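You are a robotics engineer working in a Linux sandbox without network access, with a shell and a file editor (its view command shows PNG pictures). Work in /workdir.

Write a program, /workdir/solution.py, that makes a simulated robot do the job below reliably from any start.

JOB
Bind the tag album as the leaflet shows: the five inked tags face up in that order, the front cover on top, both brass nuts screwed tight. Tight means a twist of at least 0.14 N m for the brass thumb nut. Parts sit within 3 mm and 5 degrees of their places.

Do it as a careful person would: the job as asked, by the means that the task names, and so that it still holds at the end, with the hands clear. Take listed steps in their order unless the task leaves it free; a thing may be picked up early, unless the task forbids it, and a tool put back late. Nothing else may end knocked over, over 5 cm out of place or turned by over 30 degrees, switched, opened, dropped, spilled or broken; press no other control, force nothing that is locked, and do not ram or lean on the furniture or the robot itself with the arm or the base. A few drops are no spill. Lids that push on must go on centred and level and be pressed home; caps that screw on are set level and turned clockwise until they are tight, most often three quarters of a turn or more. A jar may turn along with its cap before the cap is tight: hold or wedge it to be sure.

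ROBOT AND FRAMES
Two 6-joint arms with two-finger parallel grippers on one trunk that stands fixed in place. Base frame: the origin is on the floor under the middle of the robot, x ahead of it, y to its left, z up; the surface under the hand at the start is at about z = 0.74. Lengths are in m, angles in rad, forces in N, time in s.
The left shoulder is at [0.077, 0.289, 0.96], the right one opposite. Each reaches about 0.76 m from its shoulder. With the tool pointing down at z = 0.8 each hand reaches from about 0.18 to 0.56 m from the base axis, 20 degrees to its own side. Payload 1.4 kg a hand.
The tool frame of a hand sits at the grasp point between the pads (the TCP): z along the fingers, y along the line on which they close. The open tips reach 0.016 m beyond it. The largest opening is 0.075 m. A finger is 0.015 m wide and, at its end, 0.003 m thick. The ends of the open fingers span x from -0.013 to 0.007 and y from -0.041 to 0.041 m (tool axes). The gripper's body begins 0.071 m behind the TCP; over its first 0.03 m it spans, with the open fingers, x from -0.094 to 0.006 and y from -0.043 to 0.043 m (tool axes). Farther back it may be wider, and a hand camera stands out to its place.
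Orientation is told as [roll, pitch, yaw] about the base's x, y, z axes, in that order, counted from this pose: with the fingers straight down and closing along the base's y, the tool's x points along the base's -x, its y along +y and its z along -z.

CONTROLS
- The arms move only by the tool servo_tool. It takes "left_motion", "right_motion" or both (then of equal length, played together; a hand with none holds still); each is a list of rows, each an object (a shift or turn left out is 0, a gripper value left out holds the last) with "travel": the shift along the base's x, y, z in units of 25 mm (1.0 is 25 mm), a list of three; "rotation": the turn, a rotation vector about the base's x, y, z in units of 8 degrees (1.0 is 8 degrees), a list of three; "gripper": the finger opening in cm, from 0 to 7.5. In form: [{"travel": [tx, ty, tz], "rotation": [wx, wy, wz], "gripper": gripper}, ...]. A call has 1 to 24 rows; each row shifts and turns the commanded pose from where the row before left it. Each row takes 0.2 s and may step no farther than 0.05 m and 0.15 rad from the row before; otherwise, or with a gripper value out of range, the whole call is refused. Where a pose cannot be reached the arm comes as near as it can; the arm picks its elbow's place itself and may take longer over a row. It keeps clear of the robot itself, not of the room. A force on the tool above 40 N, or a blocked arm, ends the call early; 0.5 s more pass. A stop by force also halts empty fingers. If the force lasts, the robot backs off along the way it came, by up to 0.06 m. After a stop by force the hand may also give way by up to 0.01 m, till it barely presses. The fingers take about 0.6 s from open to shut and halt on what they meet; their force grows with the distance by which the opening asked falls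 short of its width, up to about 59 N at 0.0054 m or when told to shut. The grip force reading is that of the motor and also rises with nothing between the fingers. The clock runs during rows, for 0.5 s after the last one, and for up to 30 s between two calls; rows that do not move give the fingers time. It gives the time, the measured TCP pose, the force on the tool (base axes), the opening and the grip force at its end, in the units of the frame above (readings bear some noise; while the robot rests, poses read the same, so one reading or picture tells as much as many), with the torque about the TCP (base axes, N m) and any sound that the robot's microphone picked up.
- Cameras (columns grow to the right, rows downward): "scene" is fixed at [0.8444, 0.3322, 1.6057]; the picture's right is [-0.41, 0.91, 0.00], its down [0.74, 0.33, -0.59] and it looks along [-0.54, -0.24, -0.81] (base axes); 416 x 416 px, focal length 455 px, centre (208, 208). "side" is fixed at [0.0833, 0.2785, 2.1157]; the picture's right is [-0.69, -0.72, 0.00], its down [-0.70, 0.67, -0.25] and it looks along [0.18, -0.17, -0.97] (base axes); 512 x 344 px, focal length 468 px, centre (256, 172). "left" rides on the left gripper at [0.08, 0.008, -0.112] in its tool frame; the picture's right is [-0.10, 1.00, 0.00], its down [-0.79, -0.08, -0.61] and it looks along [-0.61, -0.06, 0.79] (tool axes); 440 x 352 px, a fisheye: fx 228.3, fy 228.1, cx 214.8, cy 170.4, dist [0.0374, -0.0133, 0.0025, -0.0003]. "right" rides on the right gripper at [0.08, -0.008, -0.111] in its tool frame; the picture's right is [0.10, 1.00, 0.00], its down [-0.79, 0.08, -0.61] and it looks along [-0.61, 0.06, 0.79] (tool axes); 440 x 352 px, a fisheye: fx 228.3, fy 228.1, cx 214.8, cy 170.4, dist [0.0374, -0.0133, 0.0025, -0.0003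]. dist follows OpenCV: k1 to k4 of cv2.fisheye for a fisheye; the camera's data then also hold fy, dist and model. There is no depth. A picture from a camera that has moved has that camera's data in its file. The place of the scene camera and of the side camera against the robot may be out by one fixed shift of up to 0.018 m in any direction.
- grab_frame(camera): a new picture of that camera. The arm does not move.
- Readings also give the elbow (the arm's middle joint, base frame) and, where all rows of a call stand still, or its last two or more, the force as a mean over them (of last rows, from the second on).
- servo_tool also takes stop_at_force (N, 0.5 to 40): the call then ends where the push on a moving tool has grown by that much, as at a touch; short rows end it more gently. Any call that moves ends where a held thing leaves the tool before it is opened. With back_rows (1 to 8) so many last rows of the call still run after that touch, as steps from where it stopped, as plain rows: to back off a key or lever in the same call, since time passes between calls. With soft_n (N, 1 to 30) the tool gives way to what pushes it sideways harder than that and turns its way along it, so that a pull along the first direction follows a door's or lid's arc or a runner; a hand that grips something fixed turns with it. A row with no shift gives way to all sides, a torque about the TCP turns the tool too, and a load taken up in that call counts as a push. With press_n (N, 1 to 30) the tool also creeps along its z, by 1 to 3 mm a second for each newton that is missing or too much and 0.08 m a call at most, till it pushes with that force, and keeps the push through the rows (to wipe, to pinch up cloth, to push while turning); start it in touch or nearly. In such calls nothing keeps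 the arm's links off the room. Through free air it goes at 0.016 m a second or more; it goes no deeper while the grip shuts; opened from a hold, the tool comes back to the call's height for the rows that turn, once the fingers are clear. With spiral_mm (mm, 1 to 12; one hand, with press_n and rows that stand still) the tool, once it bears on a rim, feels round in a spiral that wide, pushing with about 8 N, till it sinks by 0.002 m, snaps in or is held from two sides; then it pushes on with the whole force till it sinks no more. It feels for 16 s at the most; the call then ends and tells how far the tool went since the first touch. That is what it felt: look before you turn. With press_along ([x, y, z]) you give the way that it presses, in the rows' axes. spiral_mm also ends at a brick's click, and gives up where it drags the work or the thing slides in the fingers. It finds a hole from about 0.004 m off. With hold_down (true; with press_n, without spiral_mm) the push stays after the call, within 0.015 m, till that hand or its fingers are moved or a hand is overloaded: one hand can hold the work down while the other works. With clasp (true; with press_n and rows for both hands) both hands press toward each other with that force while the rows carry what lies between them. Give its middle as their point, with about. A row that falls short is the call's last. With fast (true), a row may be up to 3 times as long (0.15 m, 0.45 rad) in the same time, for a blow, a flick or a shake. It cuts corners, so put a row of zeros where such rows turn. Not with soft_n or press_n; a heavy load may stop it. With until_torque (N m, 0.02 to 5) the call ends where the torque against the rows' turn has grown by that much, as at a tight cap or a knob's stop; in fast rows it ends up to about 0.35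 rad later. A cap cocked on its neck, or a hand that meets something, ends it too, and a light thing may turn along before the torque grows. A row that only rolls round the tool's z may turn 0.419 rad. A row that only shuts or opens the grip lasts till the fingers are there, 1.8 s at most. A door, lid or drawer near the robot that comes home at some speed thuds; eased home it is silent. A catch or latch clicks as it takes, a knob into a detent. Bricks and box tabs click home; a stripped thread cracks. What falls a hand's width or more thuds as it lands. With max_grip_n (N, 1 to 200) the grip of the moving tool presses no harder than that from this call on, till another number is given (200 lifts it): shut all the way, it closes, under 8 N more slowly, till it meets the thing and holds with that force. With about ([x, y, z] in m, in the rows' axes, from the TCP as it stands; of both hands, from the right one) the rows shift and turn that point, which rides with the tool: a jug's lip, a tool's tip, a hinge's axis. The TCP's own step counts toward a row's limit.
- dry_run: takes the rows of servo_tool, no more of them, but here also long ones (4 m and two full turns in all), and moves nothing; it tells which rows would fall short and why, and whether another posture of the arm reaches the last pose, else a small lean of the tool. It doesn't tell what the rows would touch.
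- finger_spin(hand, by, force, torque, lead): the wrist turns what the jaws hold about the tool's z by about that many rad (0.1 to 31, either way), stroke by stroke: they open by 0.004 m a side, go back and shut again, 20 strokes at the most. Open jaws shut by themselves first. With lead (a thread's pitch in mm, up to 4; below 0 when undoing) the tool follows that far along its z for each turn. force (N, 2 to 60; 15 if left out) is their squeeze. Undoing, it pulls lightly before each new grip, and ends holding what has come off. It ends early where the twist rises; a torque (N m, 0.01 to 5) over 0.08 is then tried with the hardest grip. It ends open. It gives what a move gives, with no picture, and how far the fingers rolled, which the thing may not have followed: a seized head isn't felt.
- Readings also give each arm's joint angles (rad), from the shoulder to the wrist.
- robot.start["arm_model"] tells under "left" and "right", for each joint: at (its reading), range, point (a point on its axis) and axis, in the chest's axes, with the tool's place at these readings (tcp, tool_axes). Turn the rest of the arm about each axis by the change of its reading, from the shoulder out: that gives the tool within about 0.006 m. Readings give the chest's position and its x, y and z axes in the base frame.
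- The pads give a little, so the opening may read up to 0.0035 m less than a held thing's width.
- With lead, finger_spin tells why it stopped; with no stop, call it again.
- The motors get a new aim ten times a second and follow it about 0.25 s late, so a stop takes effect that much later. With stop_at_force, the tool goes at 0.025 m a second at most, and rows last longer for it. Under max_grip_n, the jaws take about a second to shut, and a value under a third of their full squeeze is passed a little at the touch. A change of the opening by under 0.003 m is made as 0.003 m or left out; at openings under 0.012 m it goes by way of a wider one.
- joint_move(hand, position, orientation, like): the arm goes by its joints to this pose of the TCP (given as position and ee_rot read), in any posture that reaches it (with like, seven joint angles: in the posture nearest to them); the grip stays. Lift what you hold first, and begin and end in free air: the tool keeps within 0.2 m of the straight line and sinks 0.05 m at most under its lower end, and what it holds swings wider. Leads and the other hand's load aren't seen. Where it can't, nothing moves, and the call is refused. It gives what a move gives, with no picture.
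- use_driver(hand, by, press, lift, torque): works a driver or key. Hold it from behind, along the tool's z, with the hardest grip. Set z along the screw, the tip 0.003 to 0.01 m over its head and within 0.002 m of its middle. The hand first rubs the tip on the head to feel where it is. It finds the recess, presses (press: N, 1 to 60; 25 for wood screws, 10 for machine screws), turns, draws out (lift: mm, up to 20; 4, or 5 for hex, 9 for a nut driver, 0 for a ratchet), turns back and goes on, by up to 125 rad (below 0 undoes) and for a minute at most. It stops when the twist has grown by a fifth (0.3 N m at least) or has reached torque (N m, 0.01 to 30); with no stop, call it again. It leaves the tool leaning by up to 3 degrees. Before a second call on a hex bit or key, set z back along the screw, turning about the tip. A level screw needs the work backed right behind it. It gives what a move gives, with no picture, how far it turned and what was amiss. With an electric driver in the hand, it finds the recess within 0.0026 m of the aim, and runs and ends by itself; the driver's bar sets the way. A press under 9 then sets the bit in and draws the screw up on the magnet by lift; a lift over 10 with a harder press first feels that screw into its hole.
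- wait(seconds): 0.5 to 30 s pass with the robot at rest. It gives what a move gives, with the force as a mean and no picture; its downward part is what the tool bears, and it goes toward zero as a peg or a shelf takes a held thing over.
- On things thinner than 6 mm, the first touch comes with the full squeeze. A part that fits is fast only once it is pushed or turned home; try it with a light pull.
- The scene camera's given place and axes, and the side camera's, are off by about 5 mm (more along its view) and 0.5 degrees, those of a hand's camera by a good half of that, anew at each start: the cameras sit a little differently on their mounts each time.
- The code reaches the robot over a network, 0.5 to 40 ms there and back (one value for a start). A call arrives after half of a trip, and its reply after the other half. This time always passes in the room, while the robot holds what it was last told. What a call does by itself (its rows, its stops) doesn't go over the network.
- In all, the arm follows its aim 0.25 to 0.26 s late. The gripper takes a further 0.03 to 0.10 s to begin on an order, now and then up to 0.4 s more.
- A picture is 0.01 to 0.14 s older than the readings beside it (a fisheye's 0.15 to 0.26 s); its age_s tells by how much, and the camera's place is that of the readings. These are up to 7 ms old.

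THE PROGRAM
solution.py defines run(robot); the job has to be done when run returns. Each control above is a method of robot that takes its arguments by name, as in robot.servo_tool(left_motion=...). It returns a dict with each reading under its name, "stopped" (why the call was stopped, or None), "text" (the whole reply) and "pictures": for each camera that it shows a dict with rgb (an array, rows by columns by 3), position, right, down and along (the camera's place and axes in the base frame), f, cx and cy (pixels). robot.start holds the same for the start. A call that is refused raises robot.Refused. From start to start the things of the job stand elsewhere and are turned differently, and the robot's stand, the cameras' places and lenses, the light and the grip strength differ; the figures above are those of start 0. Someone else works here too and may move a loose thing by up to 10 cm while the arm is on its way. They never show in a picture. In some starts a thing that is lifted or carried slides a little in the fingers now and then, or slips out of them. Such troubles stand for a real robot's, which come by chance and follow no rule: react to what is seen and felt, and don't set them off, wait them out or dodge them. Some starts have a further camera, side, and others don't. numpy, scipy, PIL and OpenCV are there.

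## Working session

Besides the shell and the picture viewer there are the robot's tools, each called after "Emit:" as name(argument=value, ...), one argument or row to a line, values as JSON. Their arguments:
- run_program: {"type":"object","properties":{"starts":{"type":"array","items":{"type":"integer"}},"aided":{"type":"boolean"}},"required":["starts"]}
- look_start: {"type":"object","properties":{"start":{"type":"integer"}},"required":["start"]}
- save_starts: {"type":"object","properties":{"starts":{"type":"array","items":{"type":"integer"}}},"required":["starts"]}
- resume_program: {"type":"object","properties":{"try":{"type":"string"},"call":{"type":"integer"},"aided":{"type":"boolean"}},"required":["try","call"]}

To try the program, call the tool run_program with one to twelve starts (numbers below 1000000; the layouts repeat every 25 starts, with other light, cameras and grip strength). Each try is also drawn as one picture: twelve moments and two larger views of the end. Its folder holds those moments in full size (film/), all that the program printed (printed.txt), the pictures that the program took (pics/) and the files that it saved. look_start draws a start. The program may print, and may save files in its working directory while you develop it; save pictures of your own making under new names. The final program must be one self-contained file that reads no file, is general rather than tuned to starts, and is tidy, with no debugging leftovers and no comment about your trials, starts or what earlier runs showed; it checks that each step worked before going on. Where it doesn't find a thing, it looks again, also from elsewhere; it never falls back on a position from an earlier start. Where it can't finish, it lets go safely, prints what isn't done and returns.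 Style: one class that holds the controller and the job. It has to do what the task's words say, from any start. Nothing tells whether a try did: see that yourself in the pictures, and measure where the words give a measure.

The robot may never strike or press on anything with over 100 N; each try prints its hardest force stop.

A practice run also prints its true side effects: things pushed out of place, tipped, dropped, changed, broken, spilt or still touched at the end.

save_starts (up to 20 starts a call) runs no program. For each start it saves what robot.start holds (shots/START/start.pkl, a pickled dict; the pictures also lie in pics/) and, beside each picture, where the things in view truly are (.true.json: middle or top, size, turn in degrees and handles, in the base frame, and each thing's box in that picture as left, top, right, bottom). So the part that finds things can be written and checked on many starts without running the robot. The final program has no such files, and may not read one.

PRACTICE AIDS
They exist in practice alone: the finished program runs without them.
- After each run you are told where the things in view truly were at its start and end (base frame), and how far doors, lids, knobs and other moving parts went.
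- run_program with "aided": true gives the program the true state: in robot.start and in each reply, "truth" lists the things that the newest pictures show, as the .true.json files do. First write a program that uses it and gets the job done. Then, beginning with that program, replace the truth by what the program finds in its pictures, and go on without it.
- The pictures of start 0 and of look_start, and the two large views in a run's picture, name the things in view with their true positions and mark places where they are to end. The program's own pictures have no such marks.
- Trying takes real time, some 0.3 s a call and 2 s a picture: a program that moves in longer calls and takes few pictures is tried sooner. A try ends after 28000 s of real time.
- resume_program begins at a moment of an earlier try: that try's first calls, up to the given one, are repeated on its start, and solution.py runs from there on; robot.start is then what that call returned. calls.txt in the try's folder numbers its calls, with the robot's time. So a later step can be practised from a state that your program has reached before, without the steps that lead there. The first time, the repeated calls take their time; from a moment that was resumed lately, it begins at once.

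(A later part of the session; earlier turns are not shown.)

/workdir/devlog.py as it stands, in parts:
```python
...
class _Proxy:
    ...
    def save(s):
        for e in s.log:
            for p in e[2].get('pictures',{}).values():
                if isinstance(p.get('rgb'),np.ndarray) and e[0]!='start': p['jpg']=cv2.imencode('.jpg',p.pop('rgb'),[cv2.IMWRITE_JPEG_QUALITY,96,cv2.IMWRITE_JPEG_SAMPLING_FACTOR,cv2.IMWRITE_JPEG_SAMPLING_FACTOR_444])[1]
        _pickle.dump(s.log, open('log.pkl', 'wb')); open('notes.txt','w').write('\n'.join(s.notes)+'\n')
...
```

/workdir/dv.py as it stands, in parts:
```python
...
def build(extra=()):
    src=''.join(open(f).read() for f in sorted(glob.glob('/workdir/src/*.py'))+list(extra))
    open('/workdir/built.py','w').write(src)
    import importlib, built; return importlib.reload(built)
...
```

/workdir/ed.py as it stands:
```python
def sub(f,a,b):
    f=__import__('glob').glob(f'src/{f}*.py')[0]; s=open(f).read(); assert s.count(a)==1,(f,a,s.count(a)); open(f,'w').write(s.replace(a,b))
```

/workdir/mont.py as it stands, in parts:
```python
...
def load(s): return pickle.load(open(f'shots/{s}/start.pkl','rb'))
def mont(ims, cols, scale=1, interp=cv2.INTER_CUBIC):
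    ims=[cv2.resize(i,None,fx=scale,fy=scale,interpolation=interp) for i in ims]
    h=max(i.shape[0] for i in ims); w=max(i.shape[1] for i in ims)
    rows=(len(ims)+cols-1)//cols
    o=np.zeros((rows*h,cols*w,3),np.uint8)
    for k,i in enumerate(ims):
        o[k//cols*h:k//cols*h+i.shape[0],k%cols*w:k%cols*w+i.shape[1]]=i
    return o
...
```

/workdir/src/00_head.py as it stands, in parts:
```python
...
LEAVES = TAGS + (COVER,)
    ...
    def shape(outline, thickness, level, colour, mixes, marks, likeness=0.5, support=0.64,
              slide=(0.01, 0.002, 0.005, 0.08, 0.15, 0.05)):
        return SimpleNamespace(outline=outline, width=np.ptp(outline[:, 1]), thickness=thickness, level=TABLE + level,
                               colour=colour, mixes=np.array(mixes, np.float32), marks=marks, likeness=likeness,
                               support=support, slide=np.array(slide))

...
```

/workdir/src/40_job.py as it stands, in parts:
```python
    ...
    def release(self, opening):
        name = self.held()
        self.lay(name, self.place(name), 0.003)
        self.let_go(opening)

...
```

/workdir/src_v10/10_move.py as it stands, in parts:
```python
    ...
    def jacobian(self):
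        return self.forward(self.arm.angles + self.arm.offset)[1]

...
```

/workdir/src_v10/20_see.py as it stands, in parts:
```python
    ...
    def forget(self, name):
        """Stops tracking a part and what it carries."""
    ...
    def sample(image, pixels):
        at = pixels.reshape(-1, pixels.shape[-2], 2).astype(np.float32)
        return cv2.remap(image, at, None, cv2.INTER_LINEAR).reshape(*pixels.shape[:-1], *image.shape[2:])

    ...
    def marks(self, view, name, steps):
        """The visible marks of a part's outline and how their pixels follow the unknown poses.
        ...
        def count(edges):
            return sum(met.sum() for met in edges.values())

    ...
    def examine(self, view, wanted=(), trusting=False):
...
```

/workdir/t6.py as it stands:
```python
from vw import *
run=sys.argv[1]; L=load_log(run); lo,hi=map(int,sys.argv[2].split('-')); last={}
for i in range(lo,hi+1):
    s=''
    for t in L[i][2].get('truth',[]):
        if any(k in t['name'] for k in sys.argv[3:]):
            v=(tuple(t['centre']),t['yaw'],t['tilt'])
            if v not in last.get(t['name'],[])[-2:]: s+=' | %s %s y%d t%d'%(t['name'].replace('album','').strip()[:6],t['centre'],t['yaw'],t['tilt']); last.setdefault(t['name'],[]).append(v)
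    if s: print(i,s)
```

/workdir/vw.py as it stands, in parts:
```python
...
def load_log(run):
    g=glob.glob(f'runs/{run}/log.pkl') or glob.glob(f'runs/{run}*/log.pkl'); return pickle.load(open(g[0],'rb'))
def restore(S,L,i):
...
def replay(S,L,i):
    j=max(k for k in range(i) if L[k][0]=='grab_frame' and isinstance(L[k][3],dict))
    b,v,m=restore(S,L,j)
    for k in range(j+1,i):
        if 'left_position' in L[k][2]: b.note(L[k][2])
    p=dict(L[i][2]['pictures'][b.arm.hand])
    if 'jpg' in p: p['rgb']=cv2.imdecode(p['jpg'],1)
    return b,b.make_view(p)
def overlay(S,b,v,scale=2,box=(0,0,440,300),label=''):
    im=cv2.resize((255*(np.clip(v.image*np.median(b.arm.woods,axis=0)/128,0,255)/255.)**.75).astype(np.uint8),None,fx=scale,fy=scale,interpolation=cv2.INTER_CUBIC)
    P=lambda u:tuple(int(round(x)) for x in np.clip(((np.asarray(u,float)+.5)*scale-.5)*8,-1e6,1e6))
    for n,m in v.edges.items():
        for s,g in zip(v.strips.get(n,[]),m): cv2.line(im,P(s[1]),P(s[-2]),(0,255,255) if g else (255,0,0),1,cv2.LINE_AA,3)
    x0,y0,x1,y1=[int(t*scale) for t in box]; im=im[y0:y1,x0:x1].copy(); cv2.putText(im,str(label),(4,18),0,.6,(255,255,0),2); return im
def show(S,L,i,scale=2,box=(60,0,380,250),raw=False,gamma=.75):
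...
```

Emit:
run_program(
  starts=[7,8,9,10,11,12],
  aided=true,
)

```text
start 7: the program ran to its end; ended at 1039 s after 808 calls; force stops 0; side effects: none; picture: runs/046_start7/film.png
truly, at the start (base frame, m): album back middle [0.495, -0.047, 0.755], turned 106.0 degrees; blue album tag middle [0.509, 0.211, 0.757], turned -89.0 degrees; green album tag middle [0.647, 0.213, 0.757], turned -89.0 degrees; yellow album tag middle [0.51, 0.125, 0.757], turned -89.0 degrees; orange album tag middle [0.507, 0.297, 0.757], turned -89.0 degrees; pink album tag middle [0.523, -0.247, 0.757], turned -87.0 degrees; album front cover middle [0.526, -0.333, 0.758], turned -87.0 degrees; brass thumb nut middle [0.635, -0.248, 0.754], turned 93.0 degrees; brass thumb nut middle [0.638, -0.318, 0.754], turned 93.0 degrees; album cover board middle [0.588, -0.33, 0.748], turned -87.0 degrees
truly, at the end (base frame, m): album back middle [0.418, -0.078, 0.755], turned -87.0 degrees; blue album tag middle [0.419, -0.079, 0.747], turned -87.0 degrees; green album tag middle [0.419, -0.078, 0.749], turned -87.0 degrees; yellow album tag middle [0.419, -0.078, 0.752], turned -87.0 degrees; orange album tag middle [0.419, -0.078, 0.754], turned -87.0 degrees; pink album tag middle [0.419, -0.078, 0.756], turned -87.0 degrees; album front cover middle [0.419, -0.078, 0.76], turned -87.0 degrees; brass thumb nut middle [0.447, -0.059, 0.774], turned -129.0 degrees; brass thumb nut middle [0.383, -0.062, 0.774], turned 89.0 degrees; album tag board middle [0.571, 0.212, 0.748], turned -89.0 degrees; album cover board middle [0.588, -0.33, 0.748], turned -87.0 degrees
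Mishap: dropped first nut.
Mishap: dropped first nut.
Mishap: dropped first nut.
Mishap: dropped second nut.
Mishap: dropped second nut.
Mishap: dropped second nut.
Mishap: the second nut does not go onto the posts.
Not done: first nut, second nut.
calls 809 pictures 340 cpu 43

start 8: the program ran to its end; ended at 1648 s after 1269 calls; force stops 0; side effects: none; picture: runs/046_start8/film.png
truly, at the start (base frame, m): album back middle [0.411, 0.06, 0.755], turned 80.0 degrees; blue album tag middle [0.345, 0.259, 0.757], turned -86.0 degrees; green album tag middle [0.483, 0.268, 0.757], turned -86.0 degrees; yellow album tag middle [0.35, 0.174, 0.757], turned -86.0 degrees; orange album tag middle [0.339, 0.345, 0.757], turned -86.0 degrees; pink album tag middle [0.372, -0.163, 0.757], turned -89.0 degrees; album front cover middle [0.374, -0.249, 0.758], turned -89.0 degrees; brass thumb nut middle [0.485, -0.167, 0.754], turned 91.0 degrees; brass thumb nut middle [0.491, -0.218, 0.754], turned 152.0 degrees; album tag board middle [0.407, 0.263, 0.748], turned -86.0 degrees; album cover board middle [0.436, -0.248, 0.748], turned -89.0 degrees
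truly, at the end (base frame, m): album back middle [0.38, -0.044, 0.755], turned -84.0 degrees; blue album tag middle [0.38, -0.044, 0.747], turned -84.0 degrees; green album tag middle [0.38, -0.044, 0.749], turned -84.0 degrees; yellow album tag middle [0.381, -0.044, 0.752], turned -84.0 degrees; orange album tag middle [0.381, -0.044, 0.754], turned -84.0 degrees; pink album tag middle [0.381, -0.044, 0.756], turned -84.0 degrees; album front cover middle [0.381, -0.044, 0.76], turned -84.0 degrees; brass thumb nut middle [0.396, -0.034, 0.772], turned -66.0 degrees; brass thumb nut middle [0.345, -0.029, 0.774], turned -132.0 degrees; album tag board middle [0.407, 0.263, 0.748], turned -86.0 degrees; album cover board middle [0.436, -0.248, 0.748], turned -89.0 degrees
Mishap: the left arm stopped early (stopped in row 9 (left hand): the held thing left the tool; the commanded pose is now the measured one).
Mishap: dropped first nut.
Mishap: dropped first nut.
Mishap: the hand does not come to rest at the album back.
Mishap: the fingers missed the fallen nut.
Mishap: the hand does not come to rest at the album back.
Mishap: dropped first nut.
Mishap: the right arm stopped early (stopped in row 3 (right hand): the held thing left the tool; the commanded pose is now the measured one).
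Mishap: the hand does not come to rest at the album back.
Mishap: the first nut does not go onto the posts.
Mishap: dropped second nut.
Mishap: dropped second nut.
Mishap: dropped second nut.
Mishap: the second nut is not where it was.
Mishap: the second nut is not where it was.
Mishap: the second nut is not where it was.
Mishap: the second nut is not where it was.
Mishap: the second nut is not where it was.
Mishap: the second nut is not where it was.
Mishap: the second nut is not where it was.
Not done: first nut, second nut.
calls 1270 pictures 532 cpu 72

start 9: the program ran to its end; ended at 939 s after 735 calls; force stops 0; side effects: none; picture: runs/046_start9/film.png
truly, at the start (base frame, m): album back middle [0.548, 0.065, 0.755], turned 122.0 degrees; blue album tag middle [0.457, 0.311, 0.757], turned -86.0 degrees; green album tag middle [0.595, 0.32, 0.757], turned -86.0 degrees; yellow album tag middle [0.463, 0.225, 0.757], turned -86.0 degrees; orange album tag middle [0.451, 0.397, 0.757], turned -86.0 degrees; pink album tag middle [0.468, -0.114, 0.757], turned -108.0 degrees; album front cover middle [0.441, -0.195, 0.758], turned -108.0 degrees; brass thumb nut middle [0.572, -0.154, 0.754], turned 72.0 degrees; brass thumb nut middle [0.551, -0.221, 0.754], turned 72.0 degrees; album tag board middle [0.519, 0.315, 0.748], turned -86.0 degrees; album cover board middle [0.5, -0.215, 0.748], turned -108.0 degrees
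truly, at the end (base frame, m): album back middle [0.381, 0.04, 0.755], turned -87.0 degrees; blue album tag middle [0.381, 0.04, 0.747], turned -87.0 degrees; green album tag middle [0.381, 0.04, 0.749], turned -87.0 degrees; yellow album tag middle [0.381, 0.04, 0.752], turned -87.0 degrees; orange album tag middle [0.381, 0.04, 0.754], turned -87.0 degrees; pink album tag middle [0.381, 0.04, 0.756], turned -87.0 degrees; album front cover middle [0.381, 0.04, 0.76], turned -87.0 degrees; brass thumb nut middle [0.41, 0.06, 0.774], turned -69.0 degrees; brass thumb nut middle [0.346, 0.056, 0.774], turned 103.0 degrees; album cover board middle [0.5, -0.215, 0.748], turned -108.0 degrees; album tag board middle [0.519, 0.315, 0.748], turned -86.0 degrees
Mishap: the hand does not come to rest at the album back.
Mishap: dropped first nut.
Mishap: dropped first nut.
Mishap: dropped first nut.
Mishap: dropped second nut.
Mishap: the hand does not come to rest at the album back.
Mishap: dropped second nut.
Mishap: dropped second nut.
Not done: first nut, second nut.
calls 736 pictures 311 cpu 40

start 10: the program ran to its end; ended at 791 s after 622 calls; force stops 0; side effects: none; picture: runs/046_start10/film.png
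truly, at the start (base frame, m): album back middle [0.338, 0.039, 0.755], turned 64.0 degrees; blue album tag middle [0.35, 0.258, 0.757], turned -86.0 degrees; green album tag middle [0.487, 0.269, 0.757], turned -86.0 degrees; yellow album tag middle [0.356, 0.172, 0.757], turned -86.0 degrees; orange album tag middle [0.343, 0.344, 0.757], turned -86.0 degrees; pink album tag middle [0.358, -0.155, 0.757], turned -87.0 degrees; album front cover middle [0.363, -0.241, 0.758], turned -87.0 degrees; brass thumb nut middle [0.485, -0.159, 0.754], turned -46.0 degrees; brass thumb nut middle [0.474, -0.225, 0.754], turned 93.0 degrees; album tag board middle [0.411, 0.263, 0.748], turned -86.0 degrees; album cover board middle [0.425, -0.238, 0.748], turned -87.0 degrees; album leaflet middle [0.689, 0.007, 0.873], turned -93.0 degrees
truly, at the end (base frame, m): album back middle [0.401, -0.005, 0.755], turned -86.0 degrees; blue album tag middle [0.401, -0.005, 0.747], turned -86.0 degrees; green album tag middle [0.401, -0.005, 0.749], turned -86.0 degrees; yellow album tag middle [0.401, -0.004, 0.752], turned -86.0 degrees; orange album tag middle [0.401, -0.004, 0.754], turned -86.0 degrees; pink album tag middle [0.401, -0.004, 0.756], turned -86.0 degrees; album front cover middle [0.401, -0.004, 0.76], turned -86.0 degrees; brass thumb nut middle [0.395, -0.043, 0.747], turned -171.0 degrees; brass thumb nut middle [0.308, -0.014, 0.75], turned 29.0 degrees; album cover board middle [0.425, -0.238, 0.748], turned -87.0 degrees; album tag board middle [0.411, 0.263, 0.748], turned -86.0 degrees
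Mishap: dropped first nut.
Mishap: dropped first nut.
Mishap: the hand does not come to rest at the album back.
Mishap: the first nut is not where it was.
Mishap: the hand does not come to rest at the first nut.
Mishap: dropped first nut.
Mishap: the hand does not come to rest at the fallen nut.
Mishap: the first nut is not where it was.
Mishap: the first nut is not where it was.
Mishap: the first nut is not where it was.
Not done: first nut, second nut.
calls 623 pictures 269 cpu 35

start 11: the program ran to its end; ended at 1419 s after 1000 calls; force stops 0; side effects: none; picture: runs/046_start11/film.png
truly, at the start (base frame, m): album back middle [0.465, -0.083, 0.755], turned 97.0 degrees; blue album tag middle [0.342, 0.143, 0.757], turned -88.0 degrees; green album tag middle [0.48, 0.149, 0.757], turned -88.0 degrees; yellow album tag middle [0.346, 0.057, 0.757], turned -88.0 degrees; orange album tag middle [0.338, 0.229, 0.757], turned -88.0 degrees; pink album tag middle [0.348, -0.285, 0.757], turned -94.0 degrees; album front cover middle [0.342, -0.371, 0.758], turned -94.0 degrees; brass thumb nut middle [0.446, -0.294, 0.754], turned 54.0 degrees; brass thumb nut middle [0.455, -0.368, 0.754], turned 86.0 degrees; album cover board middle [0.404, -0.375, 0.748], turned -94.0 degrees; album tag board middle [0.404, 0.146, 0.748], turned -88.0 degrees; album leaflet middle [0.699, -0.141, 0.873], turned -102.0 degrees
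truly, at the end (base frame, m): album back middle [0.379, -0.071, 0.755], turned -95.0 degrees; blue album tag middle [0.379, -0.071, 0.747], turned -95.0 degrees; green album tag middle [0.379, -0.07, 0.749], turned -95.0 degrees; yellow album tag middle [0.379, -0.07, 0.752], turned -95.0 degrees; orange album tag middle [0.379, -0.07, 0.754], turned -95.0 degrees; pink album tag middle [0.379, -0.07, 0.756], turned -95.0 degrees; album front cover middle [0.379, -0.071, 0.76], turned -94.0 degrees; brass thumb nut middle [0.41, -0.055, 0.774], turned 179.0 degrees; brass thumb nut middle [0.347, -0.05, 0.774], turned 2.0 degrees; album cover board middle [0.404, -0.375, 0.748], turned -94.0 degrees; album tag board middle [0.404, 0.146, 0.748], turned -88.0 degrees; album leaflet middle [0.703, -0.141, 0.873], turned -102.0 degrees
Mishap: the right arm stopped early (stopped in row 8 (right hand): the held thing left the tool; the commanded pose is now the measured one).
Mishap: dropped first nut.
Mishap: the right arm stopped early (stopped in row 7 (right hand): the held thing left the tool; the commanded pose is now the measured one).
Mishap: dropped first nut.
Mishap: dropped first nut.
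Mishap: the second nut is no longer where it was.
Mishap: the second nut is nowhere to be seen.
Mishap: the second nut is nowhere to be seen.
Mishap: dropped second nut.
Mishap: dropped second nut.
Mishap: dropped second nut.
Not done: first nut, second nut.
calls 1001 pictures 428 cpu 78

start 12: the program ran to its end; ended at 584 s after 452 calls; force stops 0; side effects: none; picture: runs/046_start12/film.png
truly, at the start (base frame, m): album back middle [0.46, -0.042, 0.755], turned 89.0 degrees; blue album tag middle [0.342, 0.168, 0.757], turned -86.0 degrees; green album tag middle [0.479, 0.177, 0.757], turned -86.0 degrees; yellow album tag middle [0.347, 0.082, 0.757], turned -86.0 degrees; orange album tag middle [0.336, 0.253, 0.757], turned -86.0 degrees; pink album tag middle [0.35, -0.239, 0.757], turned -89.0 degrees; album front cover middle [0.351, -0.325, 0.758], turned -89.0 degrees; brass thumb nut middle [0.473, -0.26, 0.754], turned 125.0 degrees; brass thumb nut middle [0.467, -0.3, 0.754], turned 167.0 degrees; album cover board middle [0.413, -0.324, 0.748], turned -89.0 degrees; album tag board middle [0.403, 0.172, 0.748], turned -86.0 degrees; album leaflet middle [0.689, -0.032, 0.873], turned -89.0 degrees
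truly, at the end (base frame, m): album back middle [0.369, -0.058, 0.755], turned -78.0 degrees; blue album tag middle [0.368, -0.057, 0.747], turned -78.0 degrees; green album tag middle [0.369, -0.057, 0.75], turned -78.0 degrees; yellow album tag middle [0.368, -0.058, 0.752], turned -78.0 degrees; orange album tag middle [0.368, -0.057, 0.754], turned -78.0 degrees; pink album tag middle [0.369, -0.058, 0.757], turned -78.0 degrees; album front cover middle [0.307, -0.02, 0.752], turned -63.0 degrees; brass thumb nut middle [0.473, -0.26, 0.754], turned 125.0 degrees; brass thumb nut middle [0.467, -0.3, 0.754], turned 167.0 degrees; album cover board middle [0.413, -0.324, 0.748], turned -89.0 degrees; album tag board middle [0.403, 0.172, 0.748], turned -86.0 degrees
Mishap: the album back is not where it was.
Mishap: the album back is not where it was.
Mishap: the album back is not where it was.
Mishap: the album back is not where it was.
Mishap: the album back is not where it was.
Mishap: the album back is not where it was.
Mishap: the album back is not where it was.
Mishap: the album back is not where it was.
Mishap: the album back is not where it was.
Mishap: the right arm stopped early (stopped in row 19 (right hand): the held thing left the tool; the commanded pose is now the measured one).
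Mishap: the album back is not where it was.
Mishap: the right arm stopped early (stopped in row 7 (right hand): the held thing left the tool; the commanded pose is now the measured one).
Mishap: a pose is out of the left arm's reach.
Not done: front cover, first nut, second nut.
calls 453 pictures 193 cpu 31
```

```bash
cd /workdir && export OMP_NUM_THREADS=1 && grep -v "settle\|signs\| lower " runs/046_start12/notes.txt | cut -c1-150 | sed -n '/== add_leaf pink/,$p' | head -90; grep -n "MISHAP\|==\|calib" runs/046_start12/notes.txt | cut -c1-100 | head -14
```

```text
215 271s l == add_leaf pink tag
218 278s r try album back 0.75 44 0.98 0.0
220 282s r try right board 0.66 64 1.0 0.0
220 282s r try pink tag 0.83 44 0.98 -0.0
221 283s r leaf grip 0 0.35 0.0074
228 292s r grip pink tag 0.0533 15.0
235 299s r refit album back 17 19 25
237 301s r refit album back 12 12 20
239 303s r refit album back 8 10 19
239 303s r lost album back 8 19
239 303s r MISHAP the album back is not where it was
243 309s r try album back 0.7 48 0.98 0.0
245 312s r refit album back 16 17 24
247 314s r refit album back 10 10 18
249 316s r refit album back 7 6 19
249 316s r lost album back 7 18
249 316s r MISHAP the album back is not where it was
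253 322s r try album back 0.72 48 0.98 0.0
255 325s r refit album back 14 16 24
257 327s r refit album back 11 10 18
259 329s r refit album back 8 8 18
259 329s r lost album back 8 18
259 329s r MISHAP the album back is not where it was
268 346s r try right board 0.7 67 0.99 0.0
268 346s r try pink tag 0.86 48 1.0 -0.01
268 346s r try pink tag 0.86 48 1.0 0.03
268 346s r try pink tag 0.86 48 0.98 -0.04
268 346s r try pink tag 0.86 48 0.71 0.35
268 346s r try pink tag 0.86 48 0.88 -0.16
268 346s r try pink tag 0.86 48 0.67 0.48
268 346s r try pink tag 0.86 48 0.58 -0.49
269 346s r try album back 0.61 36 1.0 0.0
269 346s r fell pink tag False [] [-2.1 -0.7] [ 359.9 -246.3  762.2]
271 349s r try pink tag 0.85 48 1.0 0.01
271 349s r try pink tag 0.85 48 1.0 0.04
271 349s r try pink tag 0.85 48 0.96 -0.05
271 349s r try pink tag 0.85 48 0.73 0.34
271 349s r try pink tag 0.85 48 0.73 -0.25
271 349s r try pink tag 0.85 48 0.69 0.46
271 349s r try pink tag 0.85 48 0.56 -0.54
272 350s r leaf grip 0 0.35 -0.003
280 361s r grip pink tag 0.0533 14.5
287 368s r refit album back 16 17 25
289 370s r refit album back 12 11 20
291 372s r refit album back 8 11 18
293 374s r refit album back 9 8 18
295 375s r refit album back 11 9 18
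304 383s r refit album back 47 47 56
306 386s r refit album back 46 46 56
306 386s r seated pink tag 0.94 [-0.2  0.  -0.2 10.2  1.6  0.8]
306 386s r == add_leaf front cover
308 389s r try front cover 0.76 60 1.0 -0.01
308 389s r try front cover 0.76 61 0.8 0.01
309 390s r leaf grip 0 0.35 0.0098
316 399s r grip front cover 0.0576 14.4
325 409s r refit album back 17 18 24
327 410s r refit album back 9 10 18
329 412s r refit album back 8 8 18
329 412s r lost album back 8 18
329 412s r MISHAP the album back is not where it was
333 418s r try album back 0.82 48 1.0 0.0
335 422s r refit album back 15 15 22
337 423s r refit album back 9 10 18
339 425s r refit album back 2 0 16
339 425s r lost album back 2 16
339 425s r MISHAP the album back is not where it was
343 431s r try album back 0.82 48 1.0 0.0
345 435s r refit album back 11 12 20
347 436s r refit album back 6 7 17
347 436s r lost album back 6 16
347 436s r MISHAP the album back is not where it was
357 455s r try right board 0.58 54 0.94 0.0
357 455s r try front cover 0.82 68 1.0 -0.01
357 455s r try front cover 0.82 68 1.0 0.03
357 455s r try front cover 0.82 68 1.0 -0.05
357 455s r try front cover 0.82 68 0.9 0.11
357 455s r try front cover 0.82 68 0.87 -0.18
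357 455s r try front cover 0.82 68 0.57 0.42
357 455s r try front cover 0.82 68 0.74 -0.34
357 455s r try front cover 0.82 68 0.82 0.0
357 455s r try front cover 0.82 68 0.82 0.05
357 455s r try front cover 0.82 68 0.78 -0.08
357 455s r try front cover 0.82 68 0.62 0.37
357 455s r try front cover 0.82 68 0.66 -0.28
357 455s r try front cover 0.82 68 0.59 0.49
357 455s r try front cover 0.82 68 0.37 -0.54
358 455s r try album back 0.69 36 0.97 0.0
358 455s r fell front cover False [] [ 0.1 -1.5] [ 355.1 -344.9  761.3]
360 458s r try front cover 0.79 68 0.99 -0.01
360 458s r try front cover 0.79 68 0.99 0.02
1:0 0s r == use left
2:1 2s l == survey right
24:14 27s r calibrate [ 3.1  2.  -0.2] 0.2
25:14 27s r == survey left
35:27 50s l calibrate [-1.2  3.2 -3.4] 0.15
36:27 50s l == add_leaf blue tag
67:99 150s l == add_leaf green tag
80:133 185s l == add_leaf yellow tag
97:171 226s l == add_leaf orange tag
117:215 271s l == add_leaf pink tag
128:239 303s r MISHAP the album back is not where it was
134:249 316s r MISHAP the album back is not where it was
140:259 329s r MISHAP the album back is not where it was
176:306 386s r == add_leaf front cover
```

```bash
cd /workdir && export OMP_NUM_THREADS=1 && python t6.py 046_start12 130-452 back orange cover | cut -c1-200 | head -30; python vw.py 046_start12 218,230,233,235,237,239,243,306,322,325,327,329 -b 0,0,440,300 -s 0.9 -c 4
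```

```text
130  | back [0.366, -0.046, 0.755] y-91 t0 | orange [0.336, 0.253, 0.757] y-86 t0 | front  [0.351, -0.325, 0.758] y-89 t0 | cover  [0.413, -0.324, 0.748] y-89 t0
161  | back [0.364, -0.045, 0.755] y-91 t0
185  | orange [0.335, 0.254, 0.798] y-86 t1
187  | orange [0.34, 0.151, 0.798] y-88 t1
189  | orange [0.355, 0.057, 0.803] y-90 t1
191  | orange [0.361, -0.044, 0.81] y-91 t1
193  | orange [0.364, -0.046, 0.789] y-92 t0
195  | orange [0.368, -0.049, 0.78] y-91 t1
197  | orange [0.366, -0.049, 0.78] y-92 t1
201  | orange [0.367, -0.048, 0.779] y-91 t1
203  | orange [0.363, -0.044, 0.767] y-91 t1
205  | back [0.363, -0.044, 0.755] y-91 t0 | orange [0.362, -0.043, 0.764] y-91 t1
207  | back [0.363, -0.043, 0.755] y-91 t0 | orange [0.362, -0.043, 0.761] y-91 t1
212  | orange [0.362, -0.044, 0.754] y-91 t0
300  | back [0.36, -0.045, 0.755] y-91 t0 | orange [0.36, -0.045, 0.754] y-91 t0
316  | front  [0.351, -0.325, 0.759] y-89 t1
318  | front  [0.349, -0.325, 0.795] y-89 t1
320  | front  [0.352, -0.236, 0.799] y-89 t1
322  | front  [0.357, -0.143, 0.808] y-90 t0
324  | front  [0.359, -0.049, 0.815] y-90 t0
326  | front  [0.357, -0.046, 0.79] y-91 t1
328  | front  [0.361, -0.043, 0.781] y-91 t1
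330  | front  [0.359, -0.045, 0.814] y-91 t1
332  | front  [0.274, 0.041, 0.816] y-51 t14
334  | front  [0.355, -0.042, 0.81] y-90 t1
336  | front  [0.357, -0.048, 0.791] y-92 t0
338  | front  [0.357, -0.045, 0.777] y-91 t1
340  | front  [0.355, -0.047, 0.815] y-91 t0
342  | front  [0.272, 0.04, 0.812] y-52 t14
344  | front  [0.355, -0.042, 0.811] y-90 t1
```

View /workdir/v/a.png

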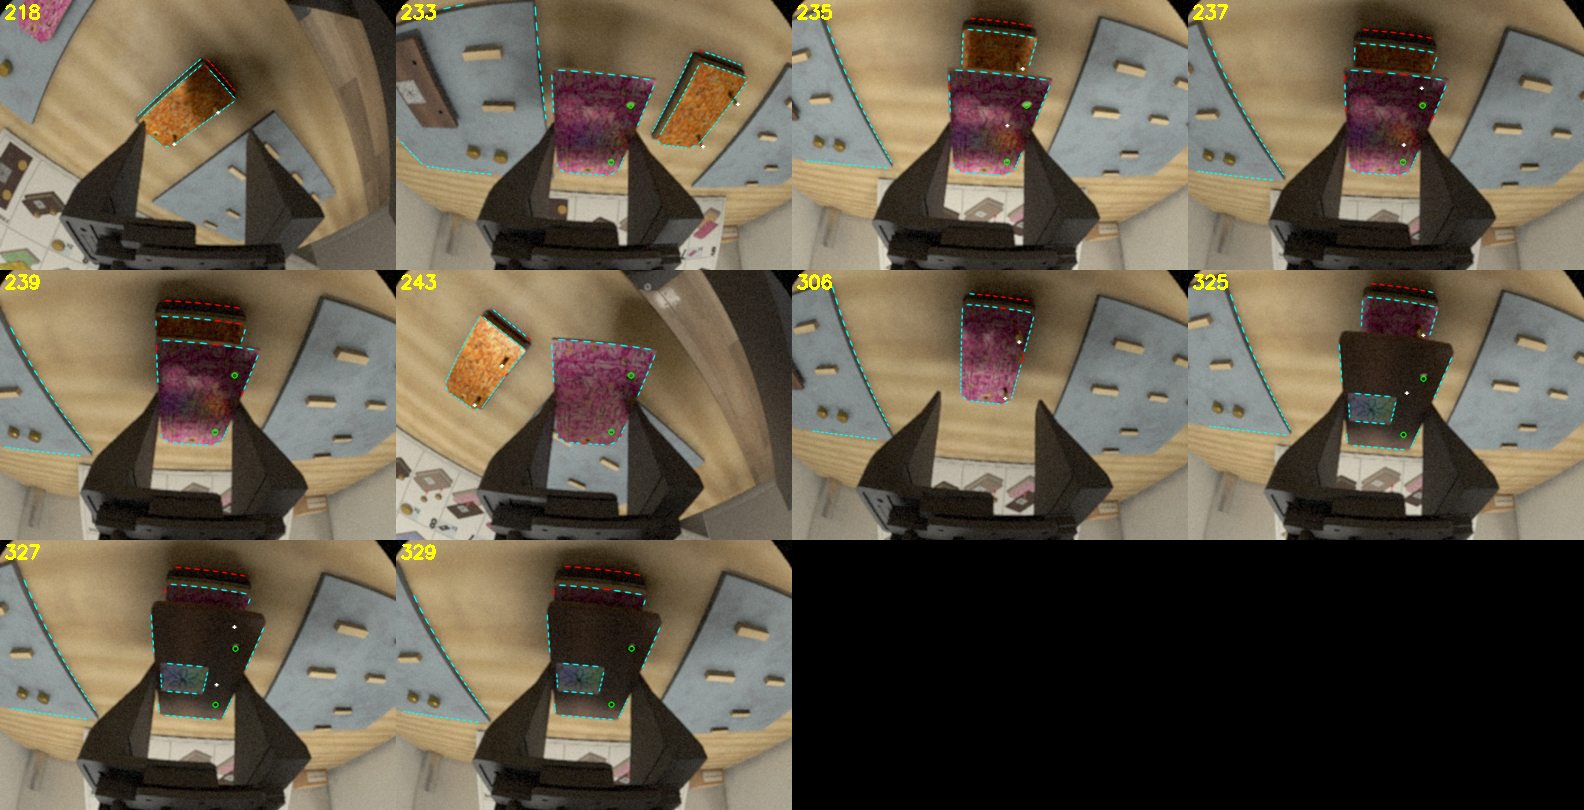

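```bash
cd /workdir && export OMP_NUM_THREADS=1 && cat > w6.py <<'E'
from vw import *
S=build(); L=load_log('046_start12'); ims=[]
for i in (235,239,306,327):
    ims+=[show(S,L,i,3.3,(160,10,290,100),raw=r,gamma=.5) for r in(True,False)]
save('v/a.png',mont(ims,4))
for i in (235,237,306,327):
    b,v,m=restore(S,L,i); steps=np.arange(-7,7.1,.5)
    for n in (S.BACK,b.stack[-1]):
        k=b.marks(v,n,steps)
        for s in np.unique(k['side']): print(i,n[:6],s,(k['side']==s).sum(),np.round(k['fall'][k['side']==s].mean(0)[::2],1))
E
python w6.py; grep -c "MISHAP" runs/*_start12/notes.txt
```

```text
235 album  2 8 [-2.4 -2.4 -0.3  0.9  1.5  1.8  1.8  1.7  2.   2.   2.   2.1  1.5  1.   0.5]
235 orange 2 4 [-0.5 -0.8 -0.5 -0.1  1.1  5.2  8.9 10.2  9.1  6.2  2.7  0.5 -0.   0.2  0.2]
235 orange 3 8 [0.4 0.7 0.7 0.4 0.5 2.2 5.1 6.7 6.  4.2 2.5 2.1 1.5 1.2 0.6]
235 orange 4 5 [-0.3 -0.9 -1.5 -0.8  2.1  6.4  9.5 11.1  9.9  7.9  3.8  0.7 -0.1  0.   0.1]
237 album  2 8 [-0.1  0.3  0.6  0.4  0.2  0.4  1.   1.3  1.4  1.5  1.9  2.   1.5  0.7  0.2]
237 orange 2 2 [-0.3 -0.2 -0.   0.3  1.7  3.5  5.   6.   4.6  2.4  0.9  0.3  0.4  0.4  0.2]
237 orange 3 8 [0.4 0.6 0.4 0.  0.4 1.7 2.8 3.5 3.2 2.5 2.  1.6 1.6 1.  0.7]
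237 orange 4 2 [ 0.2  0.5  0.4  0.1  0.7  2.4  4.2  5.4  4.5  2.3  0.5  0.1  0.2 -0.2 -0.3]
306 album  2 8 [-1.1 -3.  -3.5 -1.8 -0.1  0.7  1.3  1.4  1.3  1.3  1.6  1.7  1.5  1.   0.4]
306 pink t 0 6 [ 0.2 -0.5 -1.5 -1.6  0.8  6.4 11.6 13.8 12.   7.3  2.9  0.8  0.3  0.2  0. ]
306 pink t 1 1 [ 0.2 -1.7 -4.6 -6.3 -3.3  4.  10.5 13.4 11.3  5.8  1.7  0.9  0.7 -0.4 -0.8]
306 pink t 2 16 [-1.1 -1.8 -1.9 -1.5 -0.2  2.6  5.9  7.6  6.8  4.6  2.3  0.8  0.1 -0.1 -0.1]
306 pink t 3 8 [ 0.6  0.8  0.3 -0.1  0.1  1.4  3.2  4.   3.4  1.9  0.4 -0.2 -0.   0.  -0. ]
306 pink t 4 16 [-0.2 -0.1  0.4  0.8  2.2  5.1  8.5 10.2  9.1  6.   2.6  0.7 -0.  -0.2 -0.1]
306 pink t 5 1 [ 0.2 -0.5 -1.4  0.2  5.  11.1 15.7 17.1 13.8  7.6  2.7  1.2  0.7  0.2  0. ]
327 album  2 8 [0.5 0.8 0.6 0.3 0.6 0.9 1.1 1.6 2.2 2.3 1.9 1.3 1.1 0.8 0.3]
327 pink t 2 1 [-1.3 -2.  -1.1 -0.3  0.8  2.9  5.   6.   5.3  3.2  0.7 -0.   0.3  0.1 -0.1]
327 pink t 3 8 [ 0.3  0.1 -0.4 -0.4  0.4  1.8  3.2  3.8  3.2  1.8  0.6 -0.  -0.3 -0.4 -0.2]
327 pink t 4 1 [-0.5 -0.4  0.5  1.6  2.   1.3  1.2  1.6  1.4  1.1  0.4 -0.1 -0.1  0.1  0.1]
runs/036_start12/notes.txt:10
runs/037_start12/notes.txt:6
runs/046_start12/notes.txt:13
```

View /workdir/v/a.png

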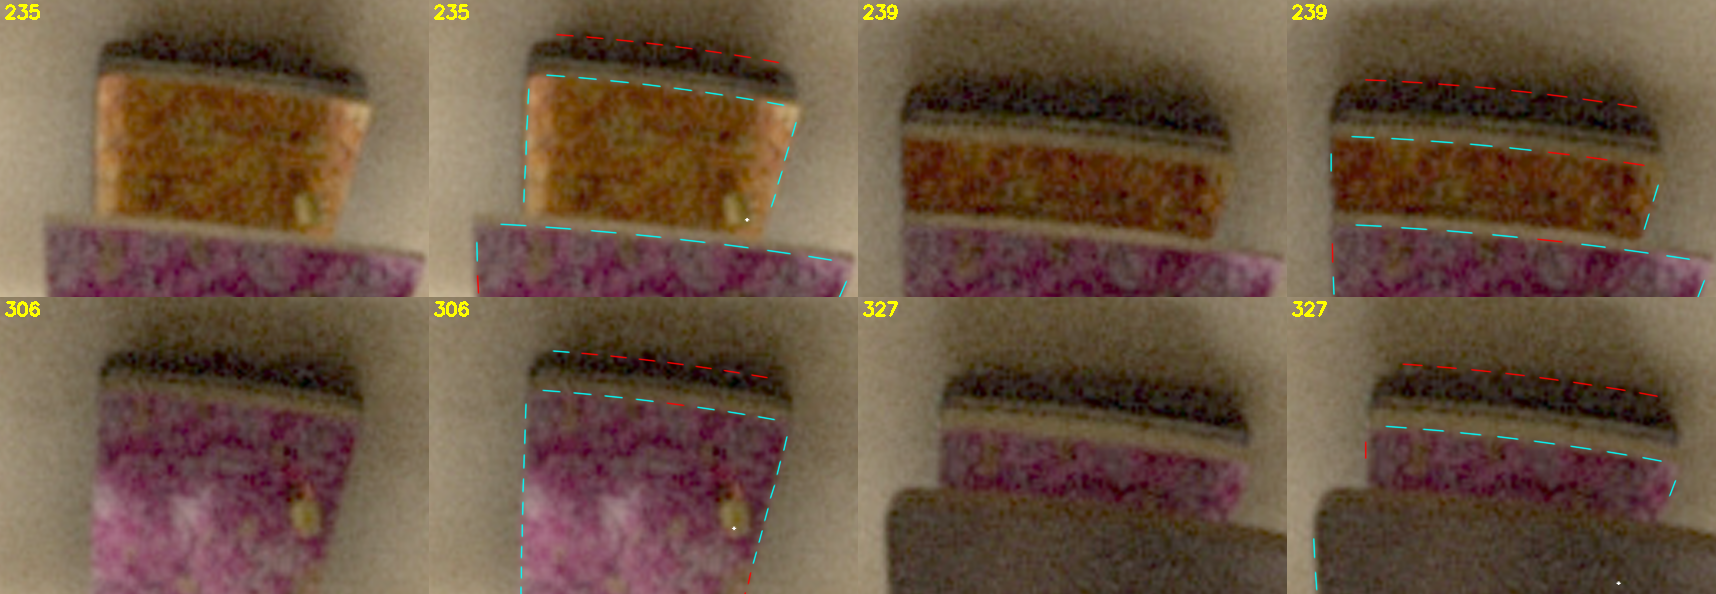

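```bash
cd /workdir && export OMP_NUM_THREADS=1 && for d in runs/03[0-9]_* runs/04[0-6]_*; do f=$d/notes.txt; [ -f $f ] && n=$(grep -c " lost album" $f) && [ $n -gt 0 ] && echo -n "${d#runs/}:$n "; done; echo; grep -l "album back is not where" runs/04[23]_*/printed.txt; cat > w7.py <<'E'
"""brightness and edge strength of the album's marks while a leaf is held over it"""
from vw import *
S=build()
for d in sorted(glob.glob('runs/04[56]_*')+glob.glob('runs/04[01]_*')):
    if not os.path.exists(d+'/log.pkl'): continue
    L=pickle.load(open(d+'/log.pkl','rb')); fr=[]; n=[]
    for i,e in enumerate(L):
        if e[0]=='grab_frame' and isinstance(e[3],dict) and S.BACK in e[3]['edges']:
            st=e[3]['state']; m=np.concatenate([x[1] for k,x in e[3]['edges'].items() if k==S.BACK or st['carriers'].get(k)==S.BACK])
            if len(m)>=8: fr.append(m.mean())
    print(d[5:],len(fr),np.round(np.percentile(fr,[0,2,10,50])*100),end=' ; ')
E
sed -i '2s/$/; import os/' w7.py; python w7.py
```

```text
032_start6:1 034_start6:1 036_start12:4 036_start16:2 039_start22:4 040_start14:1 040_start22:1 040_start8:4 041_start46:1 045_start1:5 045_start3:2 045_start4:4 045_start5:2 046_start12:10 
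runs/043_start112/printed.txt
040_start14 340 [ 47.  79.  90. 100.] ; 040_start17 213 [62. 77. 89. 99.] ; 040_start19 232 [ 56.  82.  93. 100.] ; 040_start2 255 [72. 78. 88. 99.] ; 040_start21 218 [ 56.  81.  90. 100.] ; 040_start22 454 [ 50.  88.  94. 100.] ; 040_start4 143 [ 50.  74.  84. 100.] ; 040_start8 252 [15. 56. 89. 98.] ; 041_start14 300 [70. 74. 77. 92.] ; 041_start16 296 [38. 62. 80. 92.] ; 041_start23 349 [70. 75. 83. 93.] ; 041_start24 304 [56. 70. 72. 96.] ; 041_start26 377 [69. 74. 78. 89.] ; 041_start29 289 [ 0. 44. 70. 85.] ; 041_start32 290 [68. 71. 76. 96.] ; 041_start37 283 [12. 73. 78. 89.] ; 041_start43 291 [75. 79. 82. 93.] ; 041_start45 350 [67. 76. 81. 92.] ; 041_start46 313 [56. 75. 82. 94.] ; 041_start7 304 [56. 75. 80. 93.] ; 045_start1 214 [  0.  41.  87. 100.] ; 045_start2 326 [68. 79. 86. 98.] ; 045_start3 315 [ 0. 73. 85. 96.] ; 045_start4 173 [ 69.  72.  78. 100.] ; 045_start5 211 [23. 51. 86. 96.] ; 045_start6 327 [64. 81. 85. 98.] ; 046_start10 218 [50. 75. 84. 98.] ; 046_start11 316 [50. 69. 77. 93.] ; 046_start12 178 [ 0.  0. 54. 96.] ; 046_start7 244 [56. 71. 81. 96.] ; 046_start8 383 [72. 77. 85. 96.] ; 046_start9 206 [ 68.  71.  87. 100.] ; 
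```

```bash
cd /workdir && export OMP_NUM_THREADS=1 && python - <<'E'
from ed import sub
sub('20','''        profile = self.sample(view.image, lines).mean(1) @ shape.mixes.T
        fall = (-2 * gaussian_filter1d(profile, 1.6, axis=1, order=1, mode="nearest")).max(2)
''','''        colours = self.sample(view.image, lines).mean(1)
        fall = (-2 * gaussian_filter1d(colours @ shape.mixes.T, 1.6, axis=1, order=1, mode="nearest")).max(2)
        lit = colours[:, np.abs(steps) < 4].mean(2).max(1) > MURK
''')
sub('20','''        marks = dict(fall=fall[keep], free=clear[keep] > 0.5, jacobian=jacobian[keep], side=side,
''','''        marks = dict(fall=fall[keep], lit=lit[keep], free=clear[keep] > 0.5, jacobian=jacobian[keep], side=side,
''')
sub('20','''        view.strips = {**getattr(view, "strips", {}), **{other: marks.strip[marks.owner == other] for other in members}}  #D
        view.sides = marks.side[met]
        return {other: met[marks.owner == other] for other in members}
''','''        view.strips = {**getattr(view, "strips", {}), **{other: marks.strip[(marks.owner == other) & (met | marks.lit)] for other in members}}  #D
        view.sides = marks.side[met]
        return {other: met[(marks.owner == other) & (met | marks.lit)] for other in members}
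''')
sub('20','''        Returns for each of them whether its visible marks met an edge.
''','''        Returns for each of them whether its visible marks met an edge; a miss in deep shadow does not count.
''')
sub('00','''# Mean and spread of the log''','''MURK = 50  # in a shadow darker than this an edge may not show
# Mean and spread of the log''')
sub('40','''        self.release(self.origin.opening)
        self.forget(name)
''','''        self.release(self.origin.opening)
        self.forget(name)
        if name in LEAVES and self.origin.firm:
            self.handled.remove(name)
''')
sub('40','for attempt in range(10):\n            self.mishaps','for attempt in range(15):\n            self.mishaps')
E
cat > w8.py <<'E'
from vw import *
S=build()
for run,calls in (('046_start12',(235,237,239,249,259,293,295,327,329,339,347)),):
    L=load_log(run)
    for i in calls:
        s=''
        for murk in (0,40,50,60):
            S.MURK=murk; b,v=replay(S,L,i); b.say=lambda *a:None; b.examine(v)
            s+=' | '+' '.join('%d/%d'%(m.sum(),len(m)) for k,m in v.edges.items() if k in(S.BACK,b.stack[-1]))+(' ok' if S.BACK in b.places else ' LOST')
        print(i,s)
E
python w8.py;  grep -v "settle\|signs\| lower \| try " runs/046_start12/notes.txt | cut -c1-150 | tail -32
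```

```text
235  | 0/8 17/17 ok | 0/0 17/17 ok | 0/0 17/17 ok | 0/0 17/17 ok
237  | 0/8 12/12 ok | 0/0 12/12 ok | 0/0 12/12 ok | 0/0 12/12 ok
239  | 0/8 9/12 ok | 0/0 9/9 ok | 0/0 9/9 ok | 0/0 9/9 ok
249  | 1/8 6/10 LOST | 1/1 6/6 ok | 1/1 6/6 ok | 1/1 6/6 ok
259  | 0/8 7/10 LOST | 0/0 7/7 ok | 0/0 7/7 ok | 0/0 7/7 ok
293  | 1/8 8/11 ok | 1/1 8/8 ok | 1/1 8/8 ok | 1/1 8/8 ok
295  | 1/8 9/11 ok | 1/1 9/9 ok | 1/1 9/9 ok | 1/1 9/9 ok
327  | 0/8 9/10 ok | 0/0 9/10 ok | 0/0 9/9 ok | 0/0 9/9 ok
329  | 1/8 7/10 LOST | 1/1 7/8 ok | 1/1 7/8 ok | 1/1 7/7 ok
339  | 0/8 1/8 LOST | 0/0 1/1 ok | 0/0 1/1 ok | 0/0 1/1 ok
347  | 0/8 6/10 LOST | 0/0 6/6 ok | 0/0 6/6 ok | 0/0 6/6 ok
382 483s r lost album back 7 16
382 483s r MISHAP the album back is not where it was
388 492s r refit album back 13 14 22
390 494s r refit album back 8 8 16
392 497s r refit album back 1 0 16
392 497s r lost album back 1 16
392 497s r MISHAP the album back is not where it was
398 506s r refit album back 16 15 22
400 508s r refit album back 9 9 18
402 510s r refit album back 3 3 16
402 510s r lost album back 3 16
402 510s r MISHAP the album back is not where it was
405 ! servo_tool stopped in row 19 (right hand): the held thing left the tool; the commanded pose is now the measured one []
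405 517s r MISHAP the right arm stopped early (stopped in row 19 (right hand): the held thing left the tool; the commanded pose is now the measured on
411 523s r fell front cover False [] [ -2.5 -18.6] [ 351.3 -318.2  760.3]
414 527s r leaf grip 0 0.35 -0.003
422 538s r grip front cover 0.0571 14.7
429 546s r refit album back 11 14 20
431 547s r refit album back 8 7 18
431 547s r lost album back 8 18
431 547s r MISHAP the album back is not where it was
434 ! servo_tool stopped in row 7 (right hand): the held thing left the tool; the commanded pose is now the measured one []
434 552s r MISHAP the right arm stopped early (stopped in row 7 (right hand): the held thing left the tool; the commanded pose is now the measured one
440 562s l fell front cover False [-1] [  9.8 -24.7] [293.1  -5.7 758.2]
440 562s l shove front cover [-0.  0.] 0.05
442 568s l refit front cover 27 27 43
444 570s l refit front cover 19 18 33
445 570s l refit front cover 20 19 33
447 572s l refit front cover 17 17 30
448 574s l MISHAP a pose is out of the left arm's reach
448 574s l == back_off False
451 579s l == park
```

```bash
cd /workdir && export OMP_NUM_THREADS=1 && cat > w6.py <<'E'
from vw import *
S=build(); L=load_log('046_start12'); ims=[]
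for i in (329,339,392,402):
    b,v=replay(S,L,i); b.say=lambda *a:None; steps=np.arange(-7,7.1,.5)
    for n in (S.BACK,b.stack[-1]):
        k=b.marks(v,n,steps)
        for s in np.unique(k['side']): print(i,n[:6],s,(k['side']==s).sum(),np.round(k['fall'][k['side']==s].mean(0)[::2],1),k['fall'][k['side']==s].std(0).mean().round(2))
    b.examine(v); ims.append(overlay(S,b,v,3.3,(160,10,290,100),i))
save('v/a.png',mont(ims,4))
E
python w6.py
```

```text
329 album  2 8 [0.2 0.3 0.3 0.3 0.5 0.7 0.9 1.2 1.5 1.7 1.7 1.6 1.5 1.3 0.7] 0.45
329 pink t 2 1 [ 0.5  0.3 -0.1  1.3  2.9  3.6  3.3  2.   0.6 -0.4 -0.2  0.2  0.2  0.3  0.2] 0.0
329 pink t 3 8 [ 0.1  0.3  0.2 -0.2 -0.5 -0.1  1.2  2.6  3.5  3.2  2.   0.8  0.  -0.2 -0.1] 0.5
329 pink t 4 1 [-0.2 -0.3 -0.5 -0.1  0.3 -0.   0.5  1.9  2.1  2.   1.6  0.4 -0.4 -0.1  0. ] 0.0
339 album  2 8 [0.3 0.4 0.4 0.4 0.4 0.8 1.  1.2 1.6 1.8 1.7 1.3 1.1 0.9 0.5] 0.45
339 pink t 3 8 [-0.3 -0.5 -0.5 -0.5 -0.3  0.4  1.5  2.1  2.   1.3  0.6  0.1 -0.3 -0.5 -0.3] 0.34
392 album  2 8 [0.2 0.5 0.6 0.8 0.9 0.9 1.3 1.7 1.7 1.6 1.3 1.  0.7 0.5 0.3] 0.42
392 pink t 3 8 [ 0.  -0.2 -0.4  0.1  1.3  2.   1.9  1.5  0.9  0.3 -0.2 -0.4 -0.2  0.  -0. ] 0.36
402 album  2 8 [0.2 0.5 0.5 0.3 0.3 0.6 1.  1.2 1.2 1.3 1.7 1.8 1.5 1.1 0.6] 0.47
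402 pink t 3 8 [-0.4 -0.4 -0.2 -0.3 -0.4 -0.1  0.9  2.   2.4  2.1  1.5  0.7  0.2  0.   0. ] 0.42
```

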